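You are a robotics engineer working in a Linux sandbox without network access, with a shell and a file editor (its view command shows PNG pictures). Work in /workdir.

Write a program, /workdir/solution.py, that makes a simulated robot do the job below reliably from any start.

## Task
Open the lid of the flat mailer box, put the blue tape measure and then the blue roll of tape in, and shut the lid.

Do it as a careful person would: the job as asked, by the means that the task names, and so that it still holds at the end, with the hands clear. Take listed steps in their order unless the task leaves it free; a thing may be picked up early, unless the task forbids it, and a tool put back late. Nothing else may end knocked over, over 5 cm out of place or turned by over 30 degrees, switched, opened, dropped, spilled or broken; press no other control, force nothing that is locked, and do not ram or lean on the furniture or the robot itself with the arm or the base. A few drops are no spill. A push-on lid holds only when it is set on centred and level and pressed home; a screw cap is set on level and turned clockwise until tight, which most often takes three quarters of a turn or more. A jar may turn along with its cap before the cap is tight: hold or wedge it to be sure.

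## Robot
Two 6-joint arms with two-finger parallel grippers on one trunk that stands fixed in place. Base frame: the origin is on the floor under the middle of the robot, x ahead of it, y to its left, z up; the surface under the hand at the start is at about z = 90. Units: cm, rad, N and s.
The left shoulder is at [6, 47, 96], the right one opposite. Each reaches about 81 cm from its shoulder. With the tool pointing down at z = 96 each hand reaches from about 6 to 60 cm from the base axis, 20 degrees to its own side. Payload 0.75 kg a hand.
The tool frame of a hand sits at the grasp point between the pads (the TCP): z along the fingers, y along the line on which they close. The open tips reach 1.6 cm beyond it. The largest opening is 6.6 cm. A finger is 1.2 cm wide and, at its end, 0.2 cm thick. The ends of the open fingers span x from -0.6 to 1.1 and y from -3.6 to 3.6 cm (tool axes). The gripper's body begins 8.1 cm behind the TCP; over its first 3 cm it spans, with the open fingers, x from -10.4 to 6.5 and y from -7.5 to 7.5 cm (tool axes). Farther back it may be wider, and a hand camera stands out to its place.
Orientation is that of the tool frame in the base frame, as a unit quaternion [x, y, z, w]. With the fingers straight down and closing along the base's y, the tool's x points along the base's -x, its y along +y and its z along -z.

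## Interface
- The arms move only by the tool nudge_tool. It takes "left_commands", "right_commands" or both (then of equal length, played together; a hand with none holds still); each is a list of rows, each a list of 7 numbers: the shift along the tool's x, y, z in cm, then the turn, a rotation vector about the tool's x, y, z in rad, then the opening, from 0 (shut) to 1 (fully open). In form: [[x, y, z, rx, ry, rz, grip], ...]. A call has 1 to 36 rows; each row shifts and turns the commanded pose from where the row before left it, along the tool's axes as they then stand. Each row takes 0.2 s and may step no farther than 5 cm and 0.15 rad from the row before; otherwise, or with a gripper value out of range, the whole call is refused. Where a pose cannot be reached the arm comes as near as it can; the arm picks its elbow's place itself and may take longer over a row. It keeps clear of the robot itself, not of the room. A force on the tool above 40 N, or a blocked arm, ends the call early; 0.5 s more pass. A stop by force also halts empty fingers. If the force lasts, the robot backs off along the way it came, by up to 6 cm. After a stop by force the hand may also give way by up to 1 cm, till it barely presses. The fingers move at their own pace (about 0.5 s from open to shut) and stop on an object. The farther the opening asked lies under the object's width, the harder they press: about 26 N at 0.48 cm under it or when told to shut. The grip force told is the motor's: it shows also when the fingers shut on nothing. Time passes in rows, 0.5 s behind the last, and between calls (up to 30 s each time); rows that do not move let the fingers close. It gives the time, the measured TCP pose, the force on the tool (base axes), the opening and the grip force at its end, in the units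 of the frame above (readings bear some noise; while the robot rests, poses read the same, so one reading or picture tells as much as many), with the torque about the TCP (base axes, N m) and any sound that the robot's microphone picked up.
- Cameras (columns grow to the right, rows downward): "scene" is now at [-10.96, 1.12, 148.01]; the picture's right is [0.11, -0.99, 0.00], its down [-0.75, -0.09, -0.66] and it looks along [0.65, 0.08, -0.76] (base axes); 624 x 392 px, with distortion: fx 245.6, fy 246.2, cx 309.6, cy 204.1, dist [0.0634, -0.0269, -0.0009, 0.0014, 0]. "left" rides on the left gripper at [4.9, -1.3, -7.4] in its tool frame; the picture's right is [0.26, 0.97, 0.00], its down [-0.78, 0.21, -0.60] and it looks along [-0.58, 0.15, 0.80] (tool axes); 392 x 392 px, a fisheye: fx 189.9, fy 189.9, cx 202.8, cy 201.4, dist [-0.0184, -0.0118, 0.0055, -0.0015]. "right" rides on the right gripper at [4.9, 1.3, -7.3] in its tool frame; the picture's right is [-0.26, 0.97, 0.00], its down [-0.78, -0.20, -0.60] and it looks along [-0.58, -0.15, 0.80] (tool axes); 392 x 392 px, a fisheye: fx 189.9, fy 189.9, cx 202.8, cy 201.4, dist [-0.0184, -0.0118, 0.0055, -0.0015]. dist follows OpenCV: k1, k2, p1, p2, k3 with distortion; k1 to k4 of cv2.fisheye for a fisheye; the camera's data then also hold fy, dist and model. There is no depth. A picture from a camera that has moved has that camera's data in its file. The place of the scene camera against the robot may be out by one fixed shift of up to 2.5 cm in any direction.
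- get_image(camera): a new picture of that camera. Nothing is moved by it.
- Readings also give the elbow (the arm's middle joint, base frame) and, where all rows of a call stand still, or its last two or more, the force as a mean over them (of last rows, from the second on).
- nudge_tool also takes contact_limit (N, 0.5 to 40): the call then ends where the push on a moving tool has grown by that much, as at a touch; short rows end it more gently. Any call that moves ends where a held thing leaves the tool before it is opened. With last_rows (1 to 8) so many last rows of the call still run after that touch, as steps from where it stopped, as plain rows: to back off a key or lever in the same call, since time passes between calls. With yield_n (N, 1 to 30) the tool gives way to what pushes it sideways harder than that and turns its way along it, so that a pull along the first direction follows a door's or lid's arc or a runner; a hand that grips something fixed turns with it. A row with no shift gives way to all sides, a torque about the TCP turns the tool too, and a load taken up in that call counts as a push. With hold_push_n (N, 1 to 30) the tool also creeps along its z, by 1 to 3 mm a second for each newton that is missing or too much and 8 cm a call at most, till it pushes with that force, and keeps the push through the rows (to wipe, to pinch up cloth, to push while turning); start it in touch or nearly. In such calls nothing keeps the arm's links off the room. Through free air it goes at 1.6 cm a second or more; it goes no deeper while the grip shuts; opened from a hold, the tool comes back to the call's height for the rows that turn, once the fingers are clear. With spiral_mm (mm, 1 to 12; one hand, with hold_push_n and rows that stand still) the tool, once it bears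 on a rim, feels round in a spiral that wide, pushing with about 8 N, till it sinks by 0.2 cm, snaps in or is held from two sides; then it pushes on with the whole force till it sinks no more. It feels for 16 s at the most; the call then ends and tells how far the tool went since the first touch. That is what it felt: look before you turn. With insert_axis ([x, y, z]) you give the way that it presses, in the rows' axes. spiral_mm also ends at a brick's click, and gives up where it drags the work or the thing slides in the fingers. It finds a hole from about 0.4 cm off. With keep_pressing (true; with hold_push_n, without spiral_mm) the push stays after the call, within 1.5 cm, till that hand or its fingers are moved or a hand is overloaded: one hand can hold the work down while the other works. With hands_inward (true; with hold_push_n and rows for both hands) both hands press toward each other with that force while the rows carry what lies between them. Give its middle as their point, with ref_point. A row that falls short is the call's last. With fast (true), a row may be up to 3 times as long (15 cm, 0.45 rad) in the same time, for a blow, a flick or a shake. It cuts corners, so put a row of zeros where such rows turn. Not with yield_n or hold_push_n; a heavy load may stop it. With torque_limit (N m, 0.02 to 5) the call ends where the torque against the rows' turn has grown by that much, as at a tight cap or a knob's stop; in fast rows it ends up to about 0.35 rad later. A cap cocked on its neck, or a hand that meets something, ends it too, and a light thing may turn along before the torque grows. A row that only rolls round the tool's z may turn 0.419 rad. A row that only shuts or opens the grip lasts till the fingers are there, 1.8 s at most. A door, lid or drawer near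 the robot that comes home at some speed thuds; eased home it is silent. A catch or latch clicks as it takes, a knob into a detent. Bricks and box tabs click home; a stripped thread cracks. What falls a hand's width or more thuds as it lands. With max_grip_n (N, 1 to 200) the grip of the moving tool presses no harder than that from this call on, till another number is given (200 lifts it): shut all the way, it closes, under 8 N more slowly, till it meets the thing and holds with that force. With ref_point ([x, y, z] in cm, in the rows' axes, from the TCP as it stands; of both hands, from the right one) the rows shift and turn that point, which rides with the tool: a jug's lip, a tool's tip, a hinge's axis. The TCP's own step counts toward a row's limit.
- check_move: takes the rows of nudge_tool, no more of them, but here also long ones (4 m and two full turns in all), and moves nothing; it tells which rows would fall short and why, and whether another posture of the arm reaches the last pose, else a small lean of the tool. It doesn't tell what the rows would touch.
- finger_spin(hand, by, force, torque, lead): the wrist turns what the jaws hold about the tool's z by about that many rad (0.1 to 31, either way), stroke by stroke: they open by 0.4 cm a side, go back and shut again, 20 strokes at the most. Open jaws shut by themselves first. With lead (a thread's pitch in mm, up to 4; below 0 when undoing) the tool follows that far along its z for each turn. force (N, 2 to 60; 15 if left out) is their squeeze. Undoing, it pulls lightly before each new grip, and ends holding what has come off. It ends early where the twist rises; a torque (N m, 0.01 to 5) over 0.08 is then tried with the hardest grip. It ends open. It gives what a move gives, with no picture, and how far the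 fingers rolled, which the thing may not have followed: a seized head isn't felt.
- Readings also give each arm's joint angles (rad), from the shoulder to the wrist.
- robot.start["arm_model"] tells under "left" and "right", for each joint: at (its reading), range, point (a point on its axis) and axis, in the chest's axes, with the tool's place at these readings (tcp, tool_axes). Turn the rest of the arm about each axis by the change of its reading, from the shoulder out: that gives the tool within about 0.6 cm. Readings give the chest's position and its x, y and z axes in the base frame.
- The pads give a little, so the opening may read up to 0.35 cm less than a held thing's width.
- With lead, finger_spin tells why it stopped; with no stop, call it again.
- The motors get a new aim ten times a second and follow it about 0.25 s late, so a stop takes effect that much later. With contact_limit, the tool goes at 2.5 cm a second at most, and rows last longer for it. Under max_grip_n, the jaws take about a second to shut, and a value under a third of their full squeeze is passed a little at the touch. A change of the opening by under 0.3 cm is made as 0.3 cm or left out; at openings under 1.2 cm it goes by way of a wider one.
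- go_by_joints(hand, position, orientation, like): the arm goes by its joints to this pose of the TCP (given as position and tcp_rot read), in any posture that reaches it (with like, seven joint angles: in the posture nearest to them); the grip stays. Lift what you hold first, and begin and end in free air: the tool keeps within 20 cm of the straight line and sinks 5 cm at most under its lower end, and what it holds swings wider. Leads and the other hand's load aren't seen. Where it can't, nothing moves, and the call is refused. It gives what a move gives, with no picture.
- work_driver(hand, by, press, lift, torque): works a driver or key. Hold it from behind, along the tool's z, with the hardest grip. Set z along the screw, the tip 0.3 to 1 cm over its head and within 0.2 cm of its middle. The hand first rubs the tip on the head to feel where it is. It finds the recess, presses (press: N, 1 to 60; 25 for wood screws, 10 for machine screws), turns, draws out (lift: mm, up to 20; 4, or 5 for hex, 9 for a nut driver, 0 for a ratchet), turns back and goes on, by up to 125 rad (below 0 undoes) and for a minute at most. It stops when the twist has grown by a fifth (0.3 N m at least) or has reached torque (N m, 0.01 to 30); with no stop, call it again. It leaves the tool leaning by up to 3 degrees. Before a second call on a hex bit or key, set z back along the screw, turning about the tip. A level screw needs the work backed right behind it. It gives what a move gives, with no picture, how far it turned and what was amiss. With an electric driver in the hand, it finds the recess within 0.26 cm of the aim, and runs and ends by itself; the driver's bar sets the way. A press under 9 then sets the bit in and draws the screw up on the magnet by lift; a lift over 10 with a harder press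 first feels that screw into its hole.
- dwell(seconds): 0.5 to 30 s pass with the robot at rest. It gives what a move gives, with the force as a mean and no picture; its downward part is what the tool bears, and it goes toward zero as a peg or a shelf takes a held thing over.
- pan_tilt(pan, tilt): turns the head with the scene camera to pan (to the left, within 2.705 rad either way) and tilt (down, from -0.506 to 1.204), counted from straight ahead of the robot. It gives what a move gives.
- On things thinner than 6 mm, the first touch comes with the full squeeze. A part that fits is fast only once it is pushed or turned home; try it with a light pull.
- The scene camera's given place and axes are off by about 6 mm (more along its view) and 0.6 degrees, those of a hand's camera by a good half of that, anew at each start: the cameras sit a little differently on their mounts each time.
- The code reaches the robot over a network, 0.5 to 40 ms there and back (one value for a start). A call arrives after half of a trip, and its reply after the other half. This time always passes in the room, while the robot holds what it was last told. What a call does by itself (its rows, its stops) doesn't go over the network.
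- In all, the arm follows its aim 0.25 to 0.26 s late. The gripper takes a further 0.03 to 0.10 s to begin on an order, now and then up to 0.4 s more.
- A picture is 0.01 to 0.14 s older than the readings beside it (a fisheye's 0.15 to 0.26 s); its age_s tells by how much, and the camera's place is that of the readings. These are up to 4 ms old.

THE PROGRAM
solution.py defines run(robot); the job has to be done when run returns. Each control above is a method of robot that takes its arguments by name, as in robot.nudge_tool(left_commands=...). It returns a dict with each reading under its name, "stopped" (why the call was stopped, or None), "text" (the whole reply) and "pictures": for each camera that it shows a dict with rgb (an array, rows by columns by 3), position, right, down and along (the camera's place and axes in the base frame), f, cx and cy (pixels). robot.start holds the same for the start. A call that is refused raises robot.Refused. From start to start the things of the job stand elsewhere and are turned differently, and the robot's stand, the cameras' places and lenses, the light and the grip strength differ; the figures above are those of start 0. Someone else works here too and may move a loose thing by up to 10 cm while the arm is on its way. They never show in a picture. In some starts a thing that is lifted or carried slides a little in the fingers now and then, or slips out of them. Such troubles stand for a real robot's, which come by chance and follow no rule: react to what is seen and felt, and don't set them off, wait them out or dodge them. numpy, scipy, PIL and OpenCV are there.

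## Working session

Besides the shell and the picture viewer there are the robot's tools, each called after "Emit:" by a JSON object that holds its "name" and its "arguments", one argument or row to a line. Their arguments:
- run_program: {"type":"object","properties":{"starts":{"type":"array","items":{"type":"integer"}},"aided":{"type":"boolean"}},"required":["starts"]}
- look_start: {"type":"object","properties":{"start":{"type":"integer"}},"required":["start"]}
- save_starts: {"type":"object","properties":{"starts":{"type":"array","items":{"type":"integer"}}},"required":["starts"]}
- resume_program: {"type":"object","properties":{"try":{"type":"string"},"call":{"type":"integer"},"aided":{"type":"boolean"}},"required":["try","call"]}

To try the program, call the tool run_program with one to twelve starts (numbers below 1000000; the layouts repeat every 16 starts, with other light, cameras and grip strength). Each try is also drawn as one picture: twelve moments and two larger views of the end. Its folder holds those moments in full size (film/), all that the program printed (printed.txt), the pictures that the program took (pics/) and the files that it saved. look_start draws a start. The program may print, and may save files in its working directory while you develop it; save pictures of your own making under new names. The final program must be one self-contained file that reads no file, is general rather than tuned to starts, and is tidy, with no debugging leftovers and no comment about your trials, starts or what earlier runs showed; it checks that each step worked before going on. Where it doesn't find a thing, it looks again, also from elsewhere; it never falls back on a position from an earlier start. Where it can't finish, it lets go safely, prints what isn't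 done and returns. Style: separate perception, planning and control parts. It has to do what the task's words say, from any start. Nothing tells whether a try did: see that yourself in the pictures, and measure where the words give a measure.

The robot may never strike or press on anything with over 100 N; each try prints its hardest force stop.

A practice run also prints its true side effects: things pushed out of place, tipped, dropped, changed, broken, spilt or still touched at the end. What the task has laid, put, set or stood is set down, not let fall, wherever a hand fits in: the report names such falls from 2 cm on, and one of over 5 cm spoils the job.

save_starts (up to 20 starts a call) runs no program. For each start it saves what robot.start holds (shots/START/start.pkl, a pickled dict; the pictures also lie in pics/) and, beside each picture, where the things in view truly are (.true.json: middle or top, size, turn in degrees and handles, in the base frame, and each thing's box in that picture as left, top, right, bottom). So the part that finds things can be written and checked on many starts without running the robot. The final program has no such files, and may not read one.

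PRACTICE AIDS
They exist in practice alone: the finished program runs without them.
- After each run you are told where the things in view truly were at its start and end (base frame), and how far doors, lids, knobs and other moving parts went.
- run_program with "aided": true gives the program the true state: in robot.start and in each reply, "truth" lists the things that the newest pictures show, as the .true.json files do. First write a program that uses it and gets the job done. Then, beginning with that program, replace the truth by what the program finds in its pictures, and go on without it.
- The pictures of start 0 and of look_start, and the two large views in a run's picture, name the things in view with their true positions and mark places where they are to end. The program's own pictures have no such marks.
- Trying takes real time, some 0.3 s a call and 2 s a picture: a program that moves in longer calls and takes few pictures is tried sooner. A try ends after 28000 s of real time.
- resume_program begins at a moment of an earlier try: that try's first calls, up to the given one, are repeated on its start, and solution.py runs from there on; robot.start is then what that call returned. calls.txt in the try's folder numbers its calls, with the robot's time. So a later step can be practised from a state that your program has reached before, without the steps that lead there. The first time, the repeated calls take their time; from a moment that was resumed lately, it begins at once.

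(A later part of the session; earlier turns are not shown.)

View /workdir/dev/m0.png

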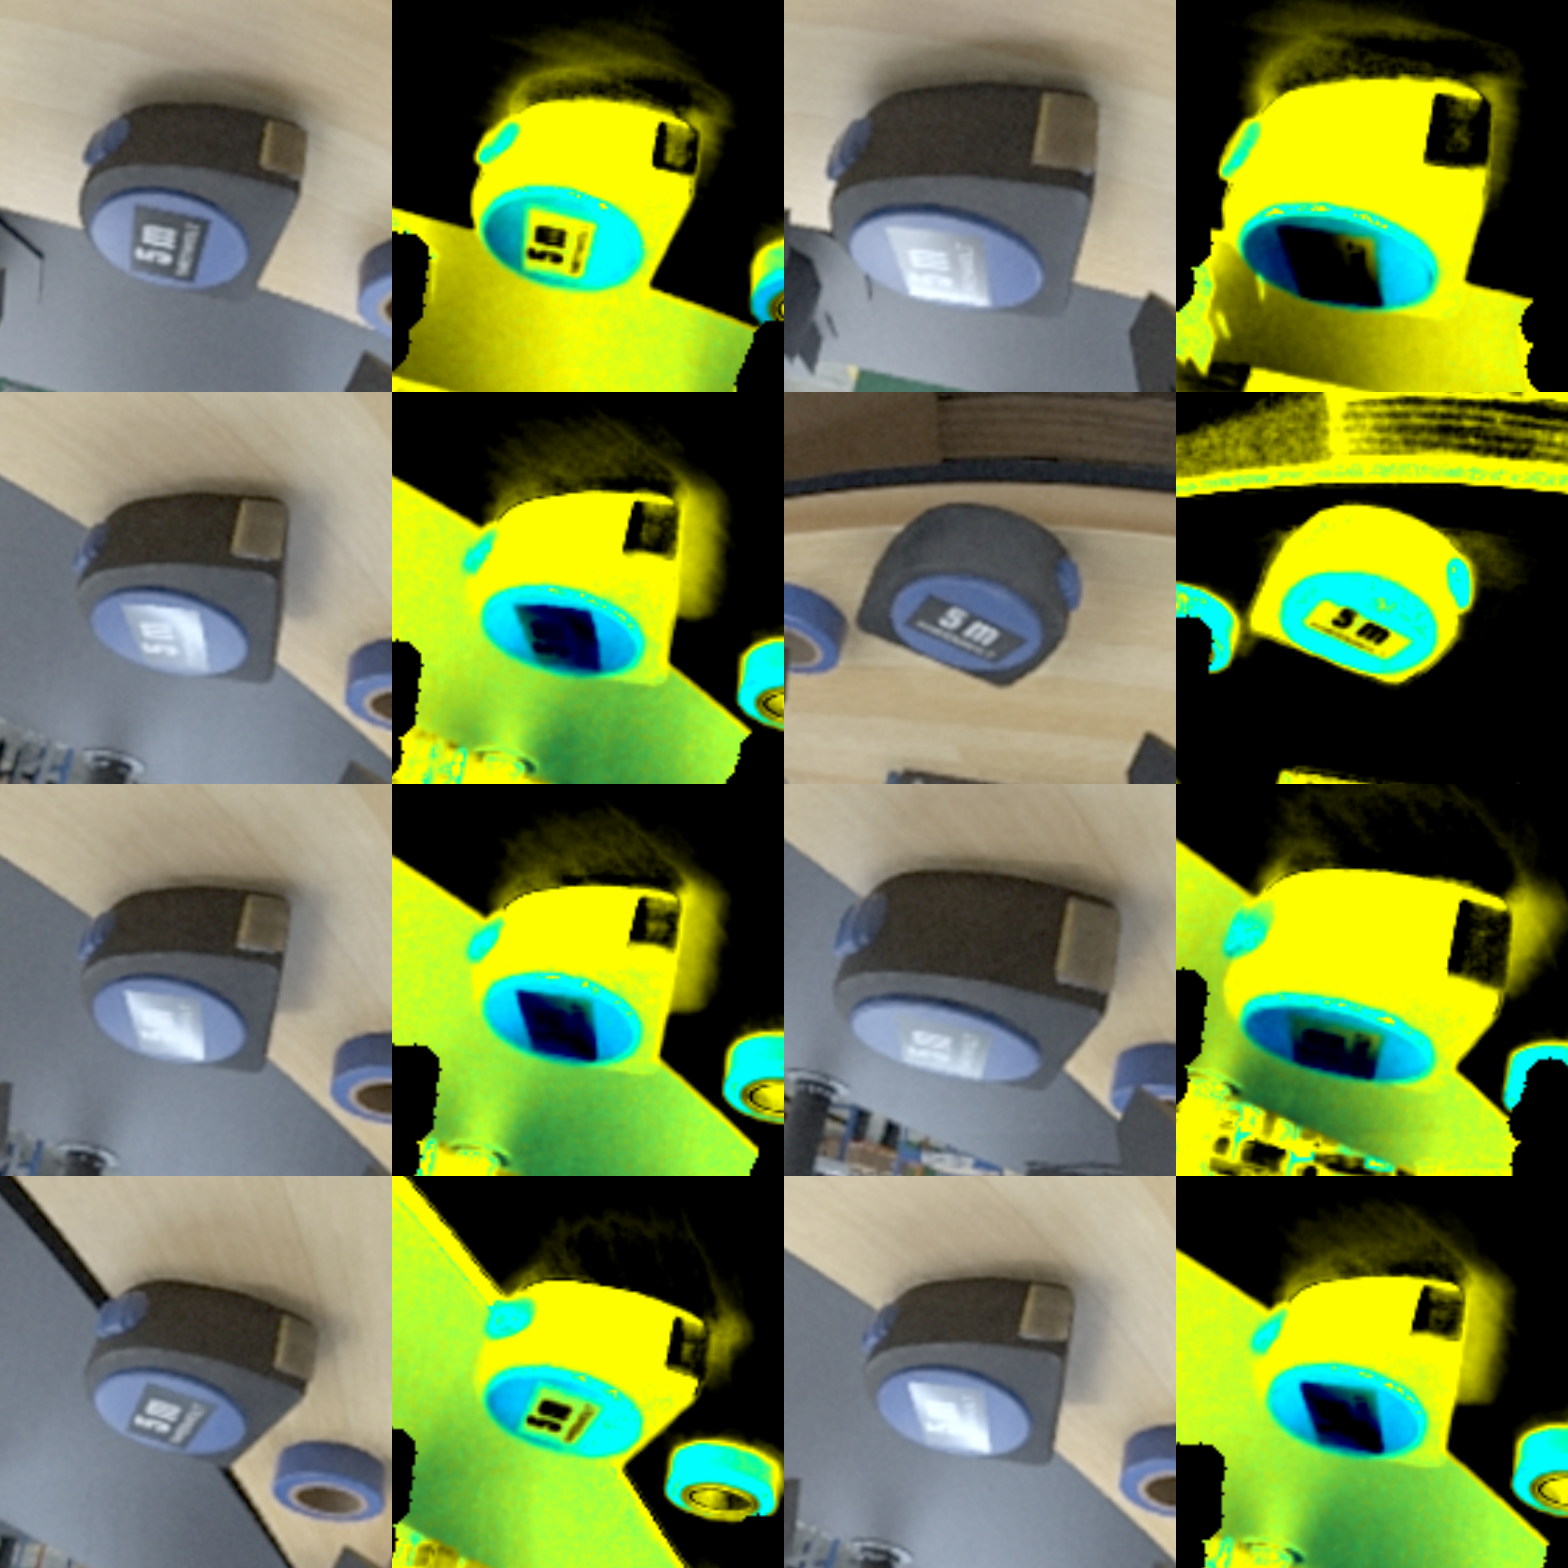

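```bash
cd /workdir && ls && ls runs | tail -20 && cat build.sh && wc -l src/*.py
```

```text
build.sh
dev
pics
runs
shots
solution.py
src
src_v0
src_v1
src_v2
src_v3
start0
026_start226
026_start229
027_start304
027_start305
027_start306
027_start307
027_start308
027_start309
027_start310
027_start311
029_start308
030_start308
031_start308
032_start308
033_start101
033_start105
033_start96
033_start97
033_start98
033_start99
#!/bin/bash
# usage: build.sh [dev]
cd /workdir; cat src/*.py > solution.py; [ "$1" = dev ] && cat dev/log.py >> solution.py; python -c "import ast;ast.parse(open('solution.py').read())" && wc -l solution.py
  112 src/a_head.py
  215 src/b_models.py
  350 src/c_see.py
  439 src/d_plan.py
  134 src/e_control.py
  347 src/f_job.py
 1597 total
```

```bash
cd /workdir && cat src/a_head.py src/b_models.py src/c_see.py
```

```text
"""Open the flat mailer box, put the tape measure and then the roll of tape in, and shut it.

The box has no wall at one end. A hand slides its open fingers round the lid's edge there, like a
fork, and swings the lid. If the other hand does the packing, the first one keeps the lid up;
otherwise it lays the lid right back and takes it up again afterwards.

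Parts: geometry, models, perception, planning, control, the job.
Lengths are in cm, angles in rad; a pose is a 4 x 4 matrix, and most functions take stacks of them.
"""
import itertools
from dataclasses import dataclass, field, replace

import cv2
import numpy as np
from scipy import ndimage, optimize
from scipy.spatial.transform import Rotation

# ======================================================================================
# Geometry
# ======================================================================================

X, Y, Z = np.eye(3)
DEG = np.pi / 180


def shift(x=0.0, y=0.0, z=0.0):
    """Pose that only translates."""
    offset = np.stack(np.broadcast_arrays(x, y, z), -1)
    pose = np.tile(np.eye(4), offset.shape[:-1] + (1, 1))
    pose[..., :3, 3] = offset
    return pose


def twist(vector):
    """Pose that only rotates, by a rotation vector."""
    vector = np.asarray(vector, float)
    pose = np.tile(np.eye(4), vector.shape[:-1] + (1, 1))
    matrices = Rotation.from_rotvec(vector.reshape(-1, 3)).as_matrix()
    pose[..., :3, :3] = matrices.reshape(vector.shape[:-1] + (3, 3))
    return pose


def turn(axis, angle):
    return twist(np.multiply.outer(angle, axis))


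def rotation_vector(pose):
    return Rotation.from_matrix(pose[..., :3, :3]).as_rotvec()


def origin(pose):
    return pose[..., :3, 3]


def transform(pose, points):
    """Points (n, 3) given in the pose's frame, as (..., n, 3) in the outer frame."""
    return points @ np.swapaxes(pose[..., :3, :3], -1, -2) + pose[..., None, :3, 3]


def to_local(pose, points):
    return (points - origin(pose)) @ pose[:3, :3]


def length(vectors):
    return np.linalg.norm(vectors, axis=-1)


def unit(vectors):
    return vectors / np.maximum(length(vectors), 1e-9)[..., None]


def dot(a, b):
    return np.sum(a * b, -1)


def wrap(angle):
    return (angle + np.pi) % (2 * np.pi) - np.pi


def ramp(values, zero, one):
    """0 at zero, 1 at one, and no more or less beyond them."""
    return np.clip((values - zero) / (one - zero), 0, 1)


def grid(*axes):
    """All combinations of the values, as one flat array for each axis."""
    return [a.ravel() for a in np.meshgrid(*axes, indexing="ij")]


DOWN = turn(Y, np.pi)


@dataclass
class Block:
    """A cuboid that spans low..high in the frame of its pose."""
    pose: np.ndarray
    low: tuple
    high: tuple

    def distance(self, points):
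        local = to_local(self.pose, points)
        beyond = np.maximum(np.array(self.low) - local, local - np.array(self.high))
        return length(np.maximum(beyond, 0)) + np.minimum(beyond.max(-1), 0)

    def corners(self):
        return transform(self.pose, np.array(list(itertools.product(*zip(self.low, self.high)))))


class Trouble(Exception):
    """A step cannot be done."""


# ======================================================================================
# Models of the box, the things and the hand
# ======================================================================================

BENCH_Z, BENCH_FRONT, LEFT_HANDS_LIMIT = 90.0, 20.0, -30.0
HALF_DEPTH, HALF_LENGTH, WALL_HEIGHT, CARD = 14.5, 21.0, 8.8, 0.4
FLAP_LENGTH, FLAP_ANGLE = 7.0, 43 * DEG
LID_STOP = 150 * DEG

# What a surface looks like. DARK is black or blue, a HOLE is anything but blue.
NOTHING, BROWN, WHITE, WOOD, DARK, BLUE, HOLE, BLACK_PART, BLUE_PART = range(9)


def cuboid(xs, ys, zs):
    return np.column_stack(grid(xs, ys, zs)).astype(float)


@dataclass
class Box:
    """The mailer box. Its x runs from the hinge to the front wall, its y to the open end."""
    x: float
    y: float
    heading: float
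    lid: float = 0.0
    z: float = BENCH_Z

    def pose(self):
        return shift(self.x, self.y, self.z) @ turn(Z, self.heading)

    def lid_pose(self, angle):
        """The lid's frame: x from the hinge to the free edge, z out of its outer face."""
        return self.pose() @ shift(-HALF_DEPTH, 0, WALL_HEIGHT + CARD / 2) @ turn(Y, -angle)

    def lid_block(self, half_thickness=CARD / 2):
        return Block(self.lid_pose(self.lid), (0, -HALF_LENGTH, -half_thickness),
                     (2 * HALF_DEPTH, HALF_LENGTH, half_thickness))

    def flap_block(self):
        """The small flap at the open end, which stands out from the hinge wall."""
        crease = self.pose() @ shift(0.3 - HALF_DEPTH, HALF_LENGTH - 0.3) @ turn(Z, FLAP_ANGLE)
        return Block(crease, (0, -CARD / 2, 0.5), (FLAP_LENGTH, CARD / 2, WALL_HEIGHT))

    def wall_blocks(self):
        """Hinge wall, front wall and the closed end."""
        d, l, h, pose = HALF_DEPTH, HALF_LENGTH, WALL_HEIGHT, self.pose()
        return [Block(pose, (-d, -l, 0), (CARD - d, l, h)), Block(pose, (d - CARD, -l, 0), (d, l, h)),
                Block(pose, (-d, -l, 0), (d, CARD - l, h))]

    def depth_inside(self, points):
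        """How far points lie inside the outline of the box, seen from above."""
        local = np.abs(to_local(self.pose(), points))
        return np.minimum(HALF_DEPTH - local[..., 0], HALF_LENGTH - local[..., 1])

    def holds(self, thing):
        return self.depth_inside(thing.middle()) > 1.5

    def is_near(self, other):
        return (np.hypot(self.x - other.x, self.y - other.y) < 2.5 and abs(self.heading - other.heading) < 6 * DEG
                and abs(self.lid - other.lid) < 10 * DEG)

    def patches(self, eye):
        """Convex patches (points, look) as an eye above the box sees them, from back to front."""
        pose = self.pose()
        x, y, _ = to_local(pose, eye)
        walls = list(zip(self.wall_blocks(), (x < -HALF_DEPTH, x > HALF_DEPTH, y < -HALF_LENGTH), (WHITE, WHITE, BROWN)))
        floor = cuboid((-HALF_DEPTH, HALF_DEPTH), (-HALF_LENGTH, HALF_LENGTH), (CARD,))
        return ([(transform(pose, floor), WHITE)]
                + [(wall.corners(), lining) for wall, from_outside, lining in walls if not from_outside]
                + [(self.flap_block().corners(), WHITE)]
                + [(wall.corners(), BROWN) for wall, from_outside, _ in walls if from_outside]
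                + [(self.lid_block().corners(), BROWN)])


@dataclass(frozen=True, eq=False)
class Shape:
    """A thing in one way of resting: what it looks like, and how it is to be gripped."""
    name: str
    faces: tuple          # (points, look, normal) from back to front; with a normal, seen from that side only
    hull: np.ndarray
    yaws: np.ndarray      # the yaws at which it looks different
    least_blue: float     # square cm of blue that show from any side
    width: float          # between the fingers
    grip_yaws: tuple
    grip_shifts: tuple    # of the fingers from its middle
    grip_middle: float    # the y midway between the places that they press on
    tip_height: float     # of the fingertips over its foot
    run_in: float         # the fingers come down this far short of their place, and slide in from there
    openings: tuple

    @property
    def height(self):
        return self.hull[:, 2].max()


def arc(radius, count, end=2 * np.pi):
    angles = np.linspace(0, end, count, endpoint=end < 2 * np.pi)
    return radius * np.column_stack([np.cos(angles), np.sin(angles)])


def prism(outline, *levels):
    return np.array([(x, y, z) for z in levels for x, y in outline])


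def placed(faces, pose):
    return tuple((transform(pose, points), look, None if normal is None else pose[:3, :3] @ normal)
                 for points, look, normal in faces)


def roll_body(pose):
    """Faces and hull of the roll: a blue ring round a card core."""
    hull = prism(arc(2.75, 16), -0.95, 0.95)
    holes = [(prism(arc(1.9, 16), 0.95 * side), HOLE, side * Z) for side in (-1, 1)]
    return placed([(hull, BLUE_PART, None), *holes], pose), transform(pose, hull)


def measure_body(pose, shoulders):
    """Faces and hull of the tape measure: a black D with blue side discs and a blue button on these shoulders."""
    outline = np.vstack([arc(3.5, 11, np.pi) - (0, 0.2), [(-3.5, -3.35), (3.5, -3.35)]])
    disc, label = (arc(radius, 12) + (0, 0.1) for radius in (2.8, 1.7))
    back, front = [(prism(disc, -1.7, 1.7), BLUE_PART, None)], []
    for side in shoulders:
        shoulder = shift(0, -0.2) @ turn(Z, side * 42 * DEG) @ turn(X, -np.pi / 2)
        button = transform(shoulder, prism(arc(0.75, 8), 3.4, 3.95))
        back.append((button, BLUE_PART, None))
        front.append((button, BLUE_PART, shoulder[:3, 2]))
    for side in (-1, 1):
        front += [(prism(disc, 1.4 * side, 1.7 * side), BLUE_PART, side * Z), (prism(label, 1.7 * side), NOTHING, side * Z)]
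    faces = back + [(prism(outline, -1.4, 1.4), BLACK_PART, None)] + front
    return placed(faces, pose), transform(pose, prism(outline, -1.65, 1.65))


EIGHTHS = np.arange(-4, 4) * np.pi / 8
ROLL = Shape("roll of tape", *roll_body(shift(z=0.95)), yaws=np.zeros(1), least_blue=2.0,
             width=5.5, grip_yaws=np.arange(24) * 15 * DEG, grip_shifts=(0.0,), grip_middle=0,
             tip_height=0.45, run_in=2.2, openings=(6.6,))
MEASURE = Shape("tape measure", *measure_body(shift(z=3.35) @ turn(X, np.pi / 2), (-1, 1)), yaws=EIGHTHS, least_blue=0.4,
                width=3.25, grip_yaws=(0, np.pi), grip_shifts=(0, -1, 1), grip_middle=0,
                tip_height=3.1, run_in=0, openings=(6.6, 5.4))
# On its side it is wider than the open fingers. They slide in askew, till it is wedged between its base and a shoulder.
MEASURE_LYING = Shape("tape measure", *measure_body(shift(z=1.65), ()), yaws=2 * EIGHTHS, least_blue=2.5,
                      width=6.0, grip_yaws=(16 * DEG, 164 * DEG), grip_shifts=(-1.6,), grip_middle=-0.45,
                      tip_height=1.3, run_in=3.0, openings=(6.6,))
SHAPES = (MEASURE, MEASURE_LYING, ROLL)


@dataclass
class Thing:
    shape: Shape
    x: float
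    y: float
    yaw: float = 0.0
    z: float = BENCH_Z

    @classmethod
    def at(cls, shape, pose):
        return cls(shape, pose[0, 3], pose[1, 3], np.arctan2(pose[1, 0], pose[0, 0]), pose[2, 3])

    def pose(self):
        return shift(self.x, self.y, self.z) @ turn(Z, self.yaw)

    def middle(self):
        return np.array([self.x, self.y, self.z + self.shape.height / 2])

    def block(self):
        return Block(self.pose(), self.shape.hull.min(0), self.shape.hull.max(0))

    def is_near(self, other):
        return (self.shape is other.shape and np.hypot(self.x - other.x, self.y - other.y) < 1.6
                and abs(wrap(self.yaw - other.yaw)) < 15 * DEG)

    def patches(self, eye):
        return [(points, look) for points, look, normal in placed(self.shape.faces, self.pose())
                if normal is None or dot(normal, eye - points[0]) > 0]


FULL_OPENING, TIP_REACH, TIP_HALF_WIDTH, PAD_MIDDLE = 6.6, 1.6, 0.85, 0.25
FINGER_SECTIONS = ((1.25, 0.5, 0.35), (0.2, 0.75, 0.45), (-1.3, 1.0, 0.65), (-3.0, 1.25, 0.9),
                   (-5.0, 1.55, 1.2), (-7.0, 1.5, 1.3))
BODY_BALLS = np.array([(x, y, -9.7, 1.8) for x in (-0.8, 1.1) for y in (-6, -3, 0, 3, 6)]
                      + [(5.2, y, -7.9, 1.4) for y in (-1.3, 1.3)]
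                      + [(-8.7, 0, -11.3, 3.1), (-5, 0, -12, 2.2), (3.3, 0, -9, 1.6),
                         (0, 0, -13.5, 3.2), (0, 0, -17, 3.5)])


def finger_balls(opening):
    """Balls (x, y, z, radius) in the tool frame that cover both fingers."""
    return np.array([(PAD_MIDDLE + k * spread, side * (opening / 2 + radius), z, radius)
                     for z, spread, radius in FINGER_SECTIONS for k in (-1, 0, 1) for side in (-1, 1)])


def hand_balls(opening):
    return np.vstack([finger_balls(opening), BODY_BALLS])


def placed_balls(pose, balls):
    return np.column_stack([transform(pose, balls[:, :3]), balls[:, 3]])


@dataclass
class Fingertips:
    """The ends of both fingers, each with a rim of the brown lid that shows round it."""
    pose: np.ndarray
    opening: float

    def patches(self, eye):
        def section(side, z, half_width, thickness, rim=0.0):
            return cuboid((PAD_MIDDLE - half_width - rim, PAD_MIDDLE + half_width + rim),
                          (side * (self.opening / 2 - rim), side * (self.opening / 2 + thickness + rim)), (z,))

        rims = [(np.vstack([section(side, TIP_REACH + 1.5, 0.3, 0.15, 0.6), section(side, -0.3, 0.9, 0.7, 0.6)]), BROWN)
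                for side in (-1, 1)]
        tips = [(np.vstack([section(side, TIP_REACH, 0.3, 0.15), section(side, -2.5, 1.6, 1.4)]), DARK) for side in (-1, 1)]
        return [(transform(self.pose, points), look) for points, look in rims + tips]


# ======================================================================================
# Perception
# ======================================================================================

def colour_axes(rgb):
    """Tint (green to purple), coolness and brightness of each pixel, on a log scale."""
    red, green, blue = np.moveaxis(np.log(cv2.GaussianBlur(rgb.astype(np.float32), (0, 0), 0.5) + 4), -1, 0)
    return np.stack([red + 0.5 * blue - 1.5 * green, blue - red, red], -1)


def wood_colour(rgb):
    """The colour of the bench as this camera shows it: of what is warm and light, the part less red than card."""
    colours = colour_axes(cv2.blur(rgb, (3, 3)))
    tint, cool, light = np.moveaxis(colours, -1, 0)
    wood = (cool < -0.45) & (cool > -1.3) & (rgb[..., 0] < 246)
    if wood.sum() < 1500:
        return np.array([0.04, -0.7, np.percentile(light, 85)])
    wood &= light >= np.percentile(light[wood], 65)
    return np.median(colours[wood & (tint < np.percentile(tint[wood], 15) + 0.08)], 0)


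def classify(rgb, wood, close):
    """How well each pixel suits each look; below 0 it does not. Colours are judged against that of the wood.

    From close by, blue stands apart from black; from afar they run together.
    """
    tint, cool, light = np.moveaxis(colour_axes(rgb) - wood, -1, 0)
    light = np.exp(light)
    is_blue = ramp(cool, 0.7, 1.15) * ramp(tint, -0.1, -0.02) * ramp(light, 0.05, 0.09)
    is_dark = np.maximum(np.minimum(ramp(cool, 0.05, 0.4), ramp(light, 0.85, 0.4)), ramp(light, 0.3, 0.2))
    is_white = ramp(cool, 0.25, 0.5) * ramp(light, 0.3, 0.5) * ramp(cool, 1.1, 0.9)
    is_brown = ramp(tint, 0.03, 0.085) * ramp(tint, 0.4, 0.3) * ramp(cool, 0.14, 0.02) * ramp(light, 0.22, 0.37)
    is_wood = ramp(cool, 0.38, 0.28) * ramp(np.abs(tint), 0.3, 0.2) * ramp(light, 0.3, 0.45)
    looks = {BROWN: is_brown, WHITE: is_white, WOOD: is_wood, DARK: is_dark, BLUE: is_blue, HOLE: 1 - is_blue,
             BLACK_PART: is_dark - 1.5 * is_blue if close else is_dark,
             BLUE_PART: 0.5 * is_dark + 2 * is_blue - 0.1 if close else is_dark + is_blue - 0.3}
    return np.array([2 * looks[look] - 1 if look else 0 * light for look in range(len(looks) + 1)], np.float32)


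class View:
    """A picture with its camera, and the evidence in it for each look."""

    def __init__(self, picture, wood, offset=(0, 0, 0)):
        self.lens = picture
        self.eye = np.array(picture["position"]) + offset
        self.axes = np.column_stack([picture["right"], picture["down"], picture["along"]])
        self.on_hand = picture["model"] == "fisheye"
        self.evidence = classify(picture["rgb"], wood, close=self.on_hand)
        self.clear = np.ones(self.evidence.shape[1:], np.uint8)
        if self.on_hand:
            rows, columns = np.indices(self.clear.shape)
            self.clear[np.hypot(columns - picture["cx"], rows - picture["cy"]) > 0.49 * len(rows)] = 0

    def project(self, points):
        local = (points - self.eye) @ self.axes
        k = self.lens["dist"]
        if self.on_hand:
            off_axis = np.maximum(length(local[..., :2]), 1e-9)
            angle = np.arctan2(off_axis, local[..., 2])
            square = np.minimum(angle, 1.4) ** 2
            bent = angle * (1 + square * (k[0] + square * (k[1] + square * (k[2] + square * k[3]))))
            flat = local[..., :2] * (bent / off_axis)[..., None]
        else:
            flat = local[..., :2] / np.maximum(local[..., 2:], 1e-3)
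            square = np.minimum(dot(flat, flat), 2.5)[..., None]
            flat = flat * (1 + square * (k[0] + square * k[1]))
        return flat * (self.lens["f"], self.lens["fy"]) + (self.lens["cx"], self.lens["cy"])

    def scale(self, points):
        """Pixels to a cm at these points."""
        return self.lens["f"] / length(points - self.eye)

    def hide(self, balls):
        """Leaves out the pixels behind balls (x, y, z, radius)."""
        for pixel, radius in zip(self.project(balls[:, :3]), balls[:, 3] * self.scale(balls[:, :3])):
            cv2.circle(self.clear, tuple(np.clip(pixel, -9999, 9999).astype(int).tolist()), int(1.15 * radius) + 2, 0, -1)

    def paint(self, canvas, patches, corner=0, zoom=1.0):
        for points, look in patches:
            pixels = np.clip((self.project(points) - corner) * zoom, -9999, 9999)
            cv2.fillConvexPoly(canvas, cv2.convexHull(np.round(16 * pixels).astype(np.int32)), int(look), shift=4)
        return canvas

    def outline(self, solids, margin):
        """Mask of the pixels within margin (pixels) of these solids."""
        canvas = np.zeros_like(self.clear)
        for solid in solids:
            self.paint(canvas, [(points, 1) for points, _ in solid.patches(self.eye)])
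        return ndimage.binary_dilation(canvas, iterations=margin)

    def cover(self, solids, margin=1):
        """Leaves out the pixels of these solids."""
        self.clear[self.outline(solids, margin)] = 0

    def sample(self, image, points):
        """The image's values where the points show; 0 outside of it."""
        pixels = self.project(points)
        return ndimage.map_coordinates(image.astype(np.float32), [pixels[..., 1], pixels[..., 0]], order=1)


class Window:
    """The part of a view round a point, in which drawn models are compared with the evidence."""

    def __init__(self, view, middle, radius, size, edge_width):
        self.view = view
        scale = 1.2 * view.scale(middle)
        self.corner = view.project(middle) - radius * scale
        self.zoom = size / (2 * radius * scale)
        warp = np.column_stack([np.eye(2), -self.corner]) * self.zoom
        self.clear = cv2.warpAffine(view.clear.astype(np.float32), warp, (size, size))
        self.evidence = np.array([cv2.warpAffine(layer, warp, (size, size)) for layer in view.evidence]) * self.clear

        def blurred(image):
            return cv2.GaussianBlur(image, (0, 0), edge_width * scale * self.zoom)

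        surround = np.array([blurred(layer) for layer in self.evidence]) / (blurred(self.clear) + 0.02)
        self.contrast = self.evidence - 0.8 * surround * self.clear
        self.index = np.arange(size * size)
        self.pixel_area = (1.2 / (scale * self.zoom)) ** 2

    def draw(self, solid):
        canvas = np.zeros(self.clear.shape, np.uint8)
        return self.view.paint(canvas, solid.patches(self.view.eye), self.corner, self.zoom).ravel()

    def score(self, solid):
        """How well the solid's patches stand out from what is round them, in square cm."""
        return self.pixel_area * self.contrast.reshape(-1, len(self.index))[self.draw(solid), self.index].sum()

    def agreement(self, solid):
        """The mean evidence on the solid's patches, and the part of them that is in sight."""
        looks = self.draw(solid)
        in_sight = self.clear.ravel()[looks > 0].sum()
        total = self.evidence.reshape(-1, len(self.index))[looks, self.index].sum()
        return total / (in_sight + 1), in_sight / (np.count_nonzero(looks) + 1)


def climb(score, steps, evaluations=200):
    """The change, made of up to five times each row of steps, that gives the highest score."""
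    def loss(counts):
        return -score(counts @ steps) if np.abs(counts).max() <= 5 else 1e9

    steps, best = np.asarray(steps, float), np.zeros(len(steps))
    for size in (1.0, -0.4):
        simplex = np.vstack([best, best + size * np.eye(len(steps))])
        best = optimize.minimize(loss, best, method="Nelder-Mead", options=dict(
            initial_simplex=simplex, xatol=0.02, fatol=np.inf, maxfev=evaluations // 2)).x
    return best @ steps


def peaks(values, spacing, least, count):
    """Flat indices of the highest local maxima."""
    found = np.flatnonzero((values == ndimage.maximum_filter(values, spacing)) & (values > least))
    return found[np.argsort(-values.ravel()[found])][:count]


def bench_cells(height):
    """Points at this height over the work area, one to a cm, as rows of equal x."""
    return np.stack(np.meshgrid(np.arange(10.0, 81), np.arange(-75.0, 76), BENCH_Z + height, indexing="ij"), -1)


# ---- the box ----

def box_window(view, box, size=300):
    return Window(view, origin(box.pose()) + 10 * Z, 46, size, 2.5)


def refine_box(window, box, free_height=False):
    """Fits the box's place, and its height or else the lid's angle."""
    steps = [(1, 0, 0, 0, 0), (0, 1, 0, 0, 0), (0, 0, 0, 2 * DEG, 0)]
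    steps.append((*1.5 * unit(origin(box.pose()) - window.view.eye), 0, 0) if free_height else (0, 0, 0, 0, 3 * DEG))

    def changed(change):
        x, y, z, heading, lid = change + (box.x, box.y, box.z, box.heading, box.lid)
        return Box(x, y, heading, np.clip(lid, 0, LID_STOP), z)

    return changed(climb(lambda change: window.score(changed(change)), steps))


def best_box_nearby(window, box, offsets, headings):
    return max((replace(box, x=box.x + dx, y=box.y + dy, heading=box.heading + change)
                for dx, dy, change in zip(*grid(offsets, offsets, headings))), key=window.score)


def find_shut_box(view):
    """The shut box, or None. Its height is fitted too, as that tells how far off the camera's place is."""
    cells = bench_cells(WALL_HEIGHT / 2)[:, :, 0]
    brown = ndimage.uniform_filter(view.sample(view.evidence[BROWN] * view.clear, cells), (35, 45))
    found = []
    for x, y, _ in cells.reshape(-1, 3)[peaks(brown, 15, 0.1, 2)]:
        guess = Box(x - 3, y, 0)
        guess = best_box_nearby(box_window(view, guess, 110), guess, np.arange(-9, 10, 3), np.arange(-30, 31, 7.5) * DEG)
        window = box_window(view, guess)
        guess = refine_box(window, guess, free_height=True)
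        box = max((refine_box(window, replace(guess, heading=guess.heading + half_turn), free_height=True)
                   for half_turn in (0, np.pi)), key=window.score)
        if window.agreement(box)[0] > 0.5 and abs(box.z - BENCH_Z) < 5:
            found.append((window.score(box), box))
    return max(found, key=lambda entry: entry[0])[1] if found else None


def track_box(view, box):
    """The box and its lid as they are now, or None. It may have been pushed or moved."""
    coarse, fine = box_window(view, box, 110), box_window(view, box)

    def with_best_lid(guess):
        return max((replace(guess, lid=angle) for angle in np.linspace(0, LID_STOP, 38)), key=coarse.score)

    moved = best_box_nearby(coarse, box, np.arange(-10, 11, 2.5), np.array([-15, 0, 15]) * DEG)
    box = max((refine_box(fine, with_best_lid(guess)) for guess in (box, moved)), key=fine.score)
    return box if fine.agreement(box)[0] > 0.25 else None


def camera_error(view, tool, opening):
    """How far, in the level, the fingertips seem to lie from where they are; None if they do not show."""
    window = Window(view, origin(tool), 11, 180, 0.7)

    def tips(offset):
        return Fingertips(shift(*offset) @ tool, opening)

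    offsets = np.column_stack(grid(np.arange(-5, 5, 0.4), np.arange(-5, 5, 0.4)))
    guess = max(offsets, key=lambda offset: window.agreement(tips(offset))[0])
    error = guess + climb(lambda change: window.score(tips(guess + change)), 0.2 * np.eye(2), 80)
    return np.append(error, 0) if window.agreement(tips(error))[0] > 0.35 else None


# ---- the things ----

@dataclass
class Sighting:
    thing: Thing
    score: float
    agreement: float
    in_sight: float
    blue_area: float
    dark_around: float

    def signs(self):
        """How many of two signs there are that the thing is there: its outline stands out, and its blue shows."""
        if self.agreement < 0.3 or self.in_sight < 0.4 or self.dark_around > 0.5:
            return 0
        return int(self.score > 9.5) + int(self.blue_area > self.thing.shape.least_blue * self.in_sight ** 2)

    def likely(self):
        return self.signs() > 0

    def sure(self):
        return self.signs() > 1


def thing_window(view, thing, size=150, edge_width=0.8):
    """Its scale is taken at one height for all things, so that their scores can be compared."""
    sight = thing.middle() - view.eye
    return Window(view, view.eye + sight * (BENCH_Z + 2.5 - view.eye[2]) / sight[2], 9, size, edge_width)


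def fit_thing(view, guess, any_yaw=True):
    """Fits a thing near the guess. From close by, its size tells its distance, too."""
    coarse, fine = thing_window(view, guess, 72, 1.2), thing_window(view, guess)
    steps = [(0.5, 0, 0, 0), (0, 0.5, 0, 0)]
    if len(guess.shape.yaws) > 1:
        steps.append((0, 0, 0, 10 * DEG))
    if view.on_hand:
        steps.append((*0.6 * unit(guess.middle() - view.eye), 0))

    def changed(thing, change):
        x, y, z, yaw = change + (thing.x, thing.y, thing.z, thing.yaw)
        return Thing(thing.shape, x, y, yaw, z)

    def score(thing):
        return fine.score(thing) - 3 * (thing.z - BENCH_Z) ** 2

    def refined(thing):
        return changed(thing, climb(lambda change: score(changed(thing, change)), steps, 50 * len(steps)))

    offsets = list(itertools.product(range(-3, 4), repeat=2))
    guesses = [max((replace(guess, x=guess.x + dx, y=guess.y + dy, yaw=yaw) for dx, dy in offsets), key=coarse.score)
               for yaw in (guess.yaw + guess.shape.yaws if any_yaw else [guess.yaw])]
    return sighting_of(view, max(map(refined, sorted(guesses, key=score)[-3:]), key=score))


def sighting_of(view, thing):
    window = thing_window(view, thing)
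    inside = ndimage.binary_fill_holes(window.draw(thing).reshape(window.clear.shape))
    around = ndimage.binary_dilation(inside, iterations=14) & ~ndimage.binary_dilation(inside, iterations=5)
    blue, dark = (window.evidence[[BLUE, DARK]] + window.clear) / 2
    return Sighting(thing, window.score(thing), *window.agreement(thing), window.pixel_area * blue[inside].sum(),
                    0 if view.on_hand else dark[around].sum() / (window.clear[around].sum() + 1))


def guesses_for(view, shape):
    """The thing at those places on the bench where a dark spot with some blue shows."""
    cells = bench_cells(0.7 * shape.height)[:, :, 0]
    seen = view.sample(view.clear, cells)
    blue, dark = (view.sample((view.evidence[look] + 1) / 2 * view.clear, cells) for look in (BLUE, DARK))
    core, surround = (ndimage.gaussian_filter(dark, width) / (ndimage.gaussian_filter(seen, width) + 0.01) for width in (2, 5))
    interest = ((core - 0.7 * surround) * np.sqrt(ndimage.gaussian_filter(blue, 2))
                * (surround < 0.7) * (cells[..., 0] > BENCH_FRONT) * (cells[..., 1] > LEFT_HANDS_LIMIT))
    return [Thing(shape, x, y) for x, y, _ in cells.reshape(-1, 3)[peaks(interest, 5, 0.005, 3)]]


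def find_things(view, names):
    """Sightings of the named things, by name, as far as they show. What is found is hidden in the view."""
    found = {}
    while len(found) < len(names):
        best = best_sure([fit_thing(view, guess) for shape in SHAPES if shape.name in names and shape.name not in found
                          for guess in guesses_for(view, shape)])
        if best is None:
            break
        best = best_sure([best, fit_thing(view, best.thing)])
        found[best.thing.shape.name] = best
        view.cover([best.thing])
    return found


def best_sure(sightings):
    return max(filter(Sighting.sure, sightings), key=lambda sighting: sighting.score, default=None)


# ---- everything else on the bench ----

CLUTTER_LEVELS, CLUTTER_MARGIN = np.arange(0.0, 22), 1.3


def clutter_heights(view, box, things):
    """How high, over each bench cell, something may stand: as far up as no bare wood shows behind it."""
    cells = bench_cells(CLUTTER_LEVELS)
    known = view.outline([box, *things], 4) | (view.clear == 0)
    covered = ndimage.binary_opening((view.evidence[WOOD] < 0) & ~known, np.ones((2, 2)))
    on_other, on_known = view.sample(covered, cells) > 0.3, view.sample(known, cells) > 0.3
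    behind_thing = view.sample(view.outline(things, 4), cells[:, :, 0]) > 0.3
    feet = ndimage.binary_dilation(on_other[:, :, 0], np.ones((1, 3)), iterations=6, mask=behind_thing)
    feet &= cells[:, :, 0, 0] > box.x - HALF_DEPTH / 2
    open_run = ndimage.minimum_filter1d(~(on_other | on_known), 6, axis=2, origin=-3, mode="nearest")
    solid = on_other & (np.cumsum(open_run, axis=2) == 0)
    return feet * np.max(solid * (CLUTTER_LEVELS + 1), axis=2)


class Clutter:
    """Distances from columns that stand on the bench cells."""

    def __init__(self, heights):
        self.corner = bench_cells(0.0)[0, 0, 0]
        free = np.arange(45) >= heights[..., None]
        free[-1, :, 0] = False
        self.field = ndimage.distance_transform_edt(free) - CLUTTER_MARGIN

    def distance(self, points):
        return ndimage.map_coordinates(self.field, np.moveaxis(points - self.corner, -1, 0), order=1, mode="nearest")
```

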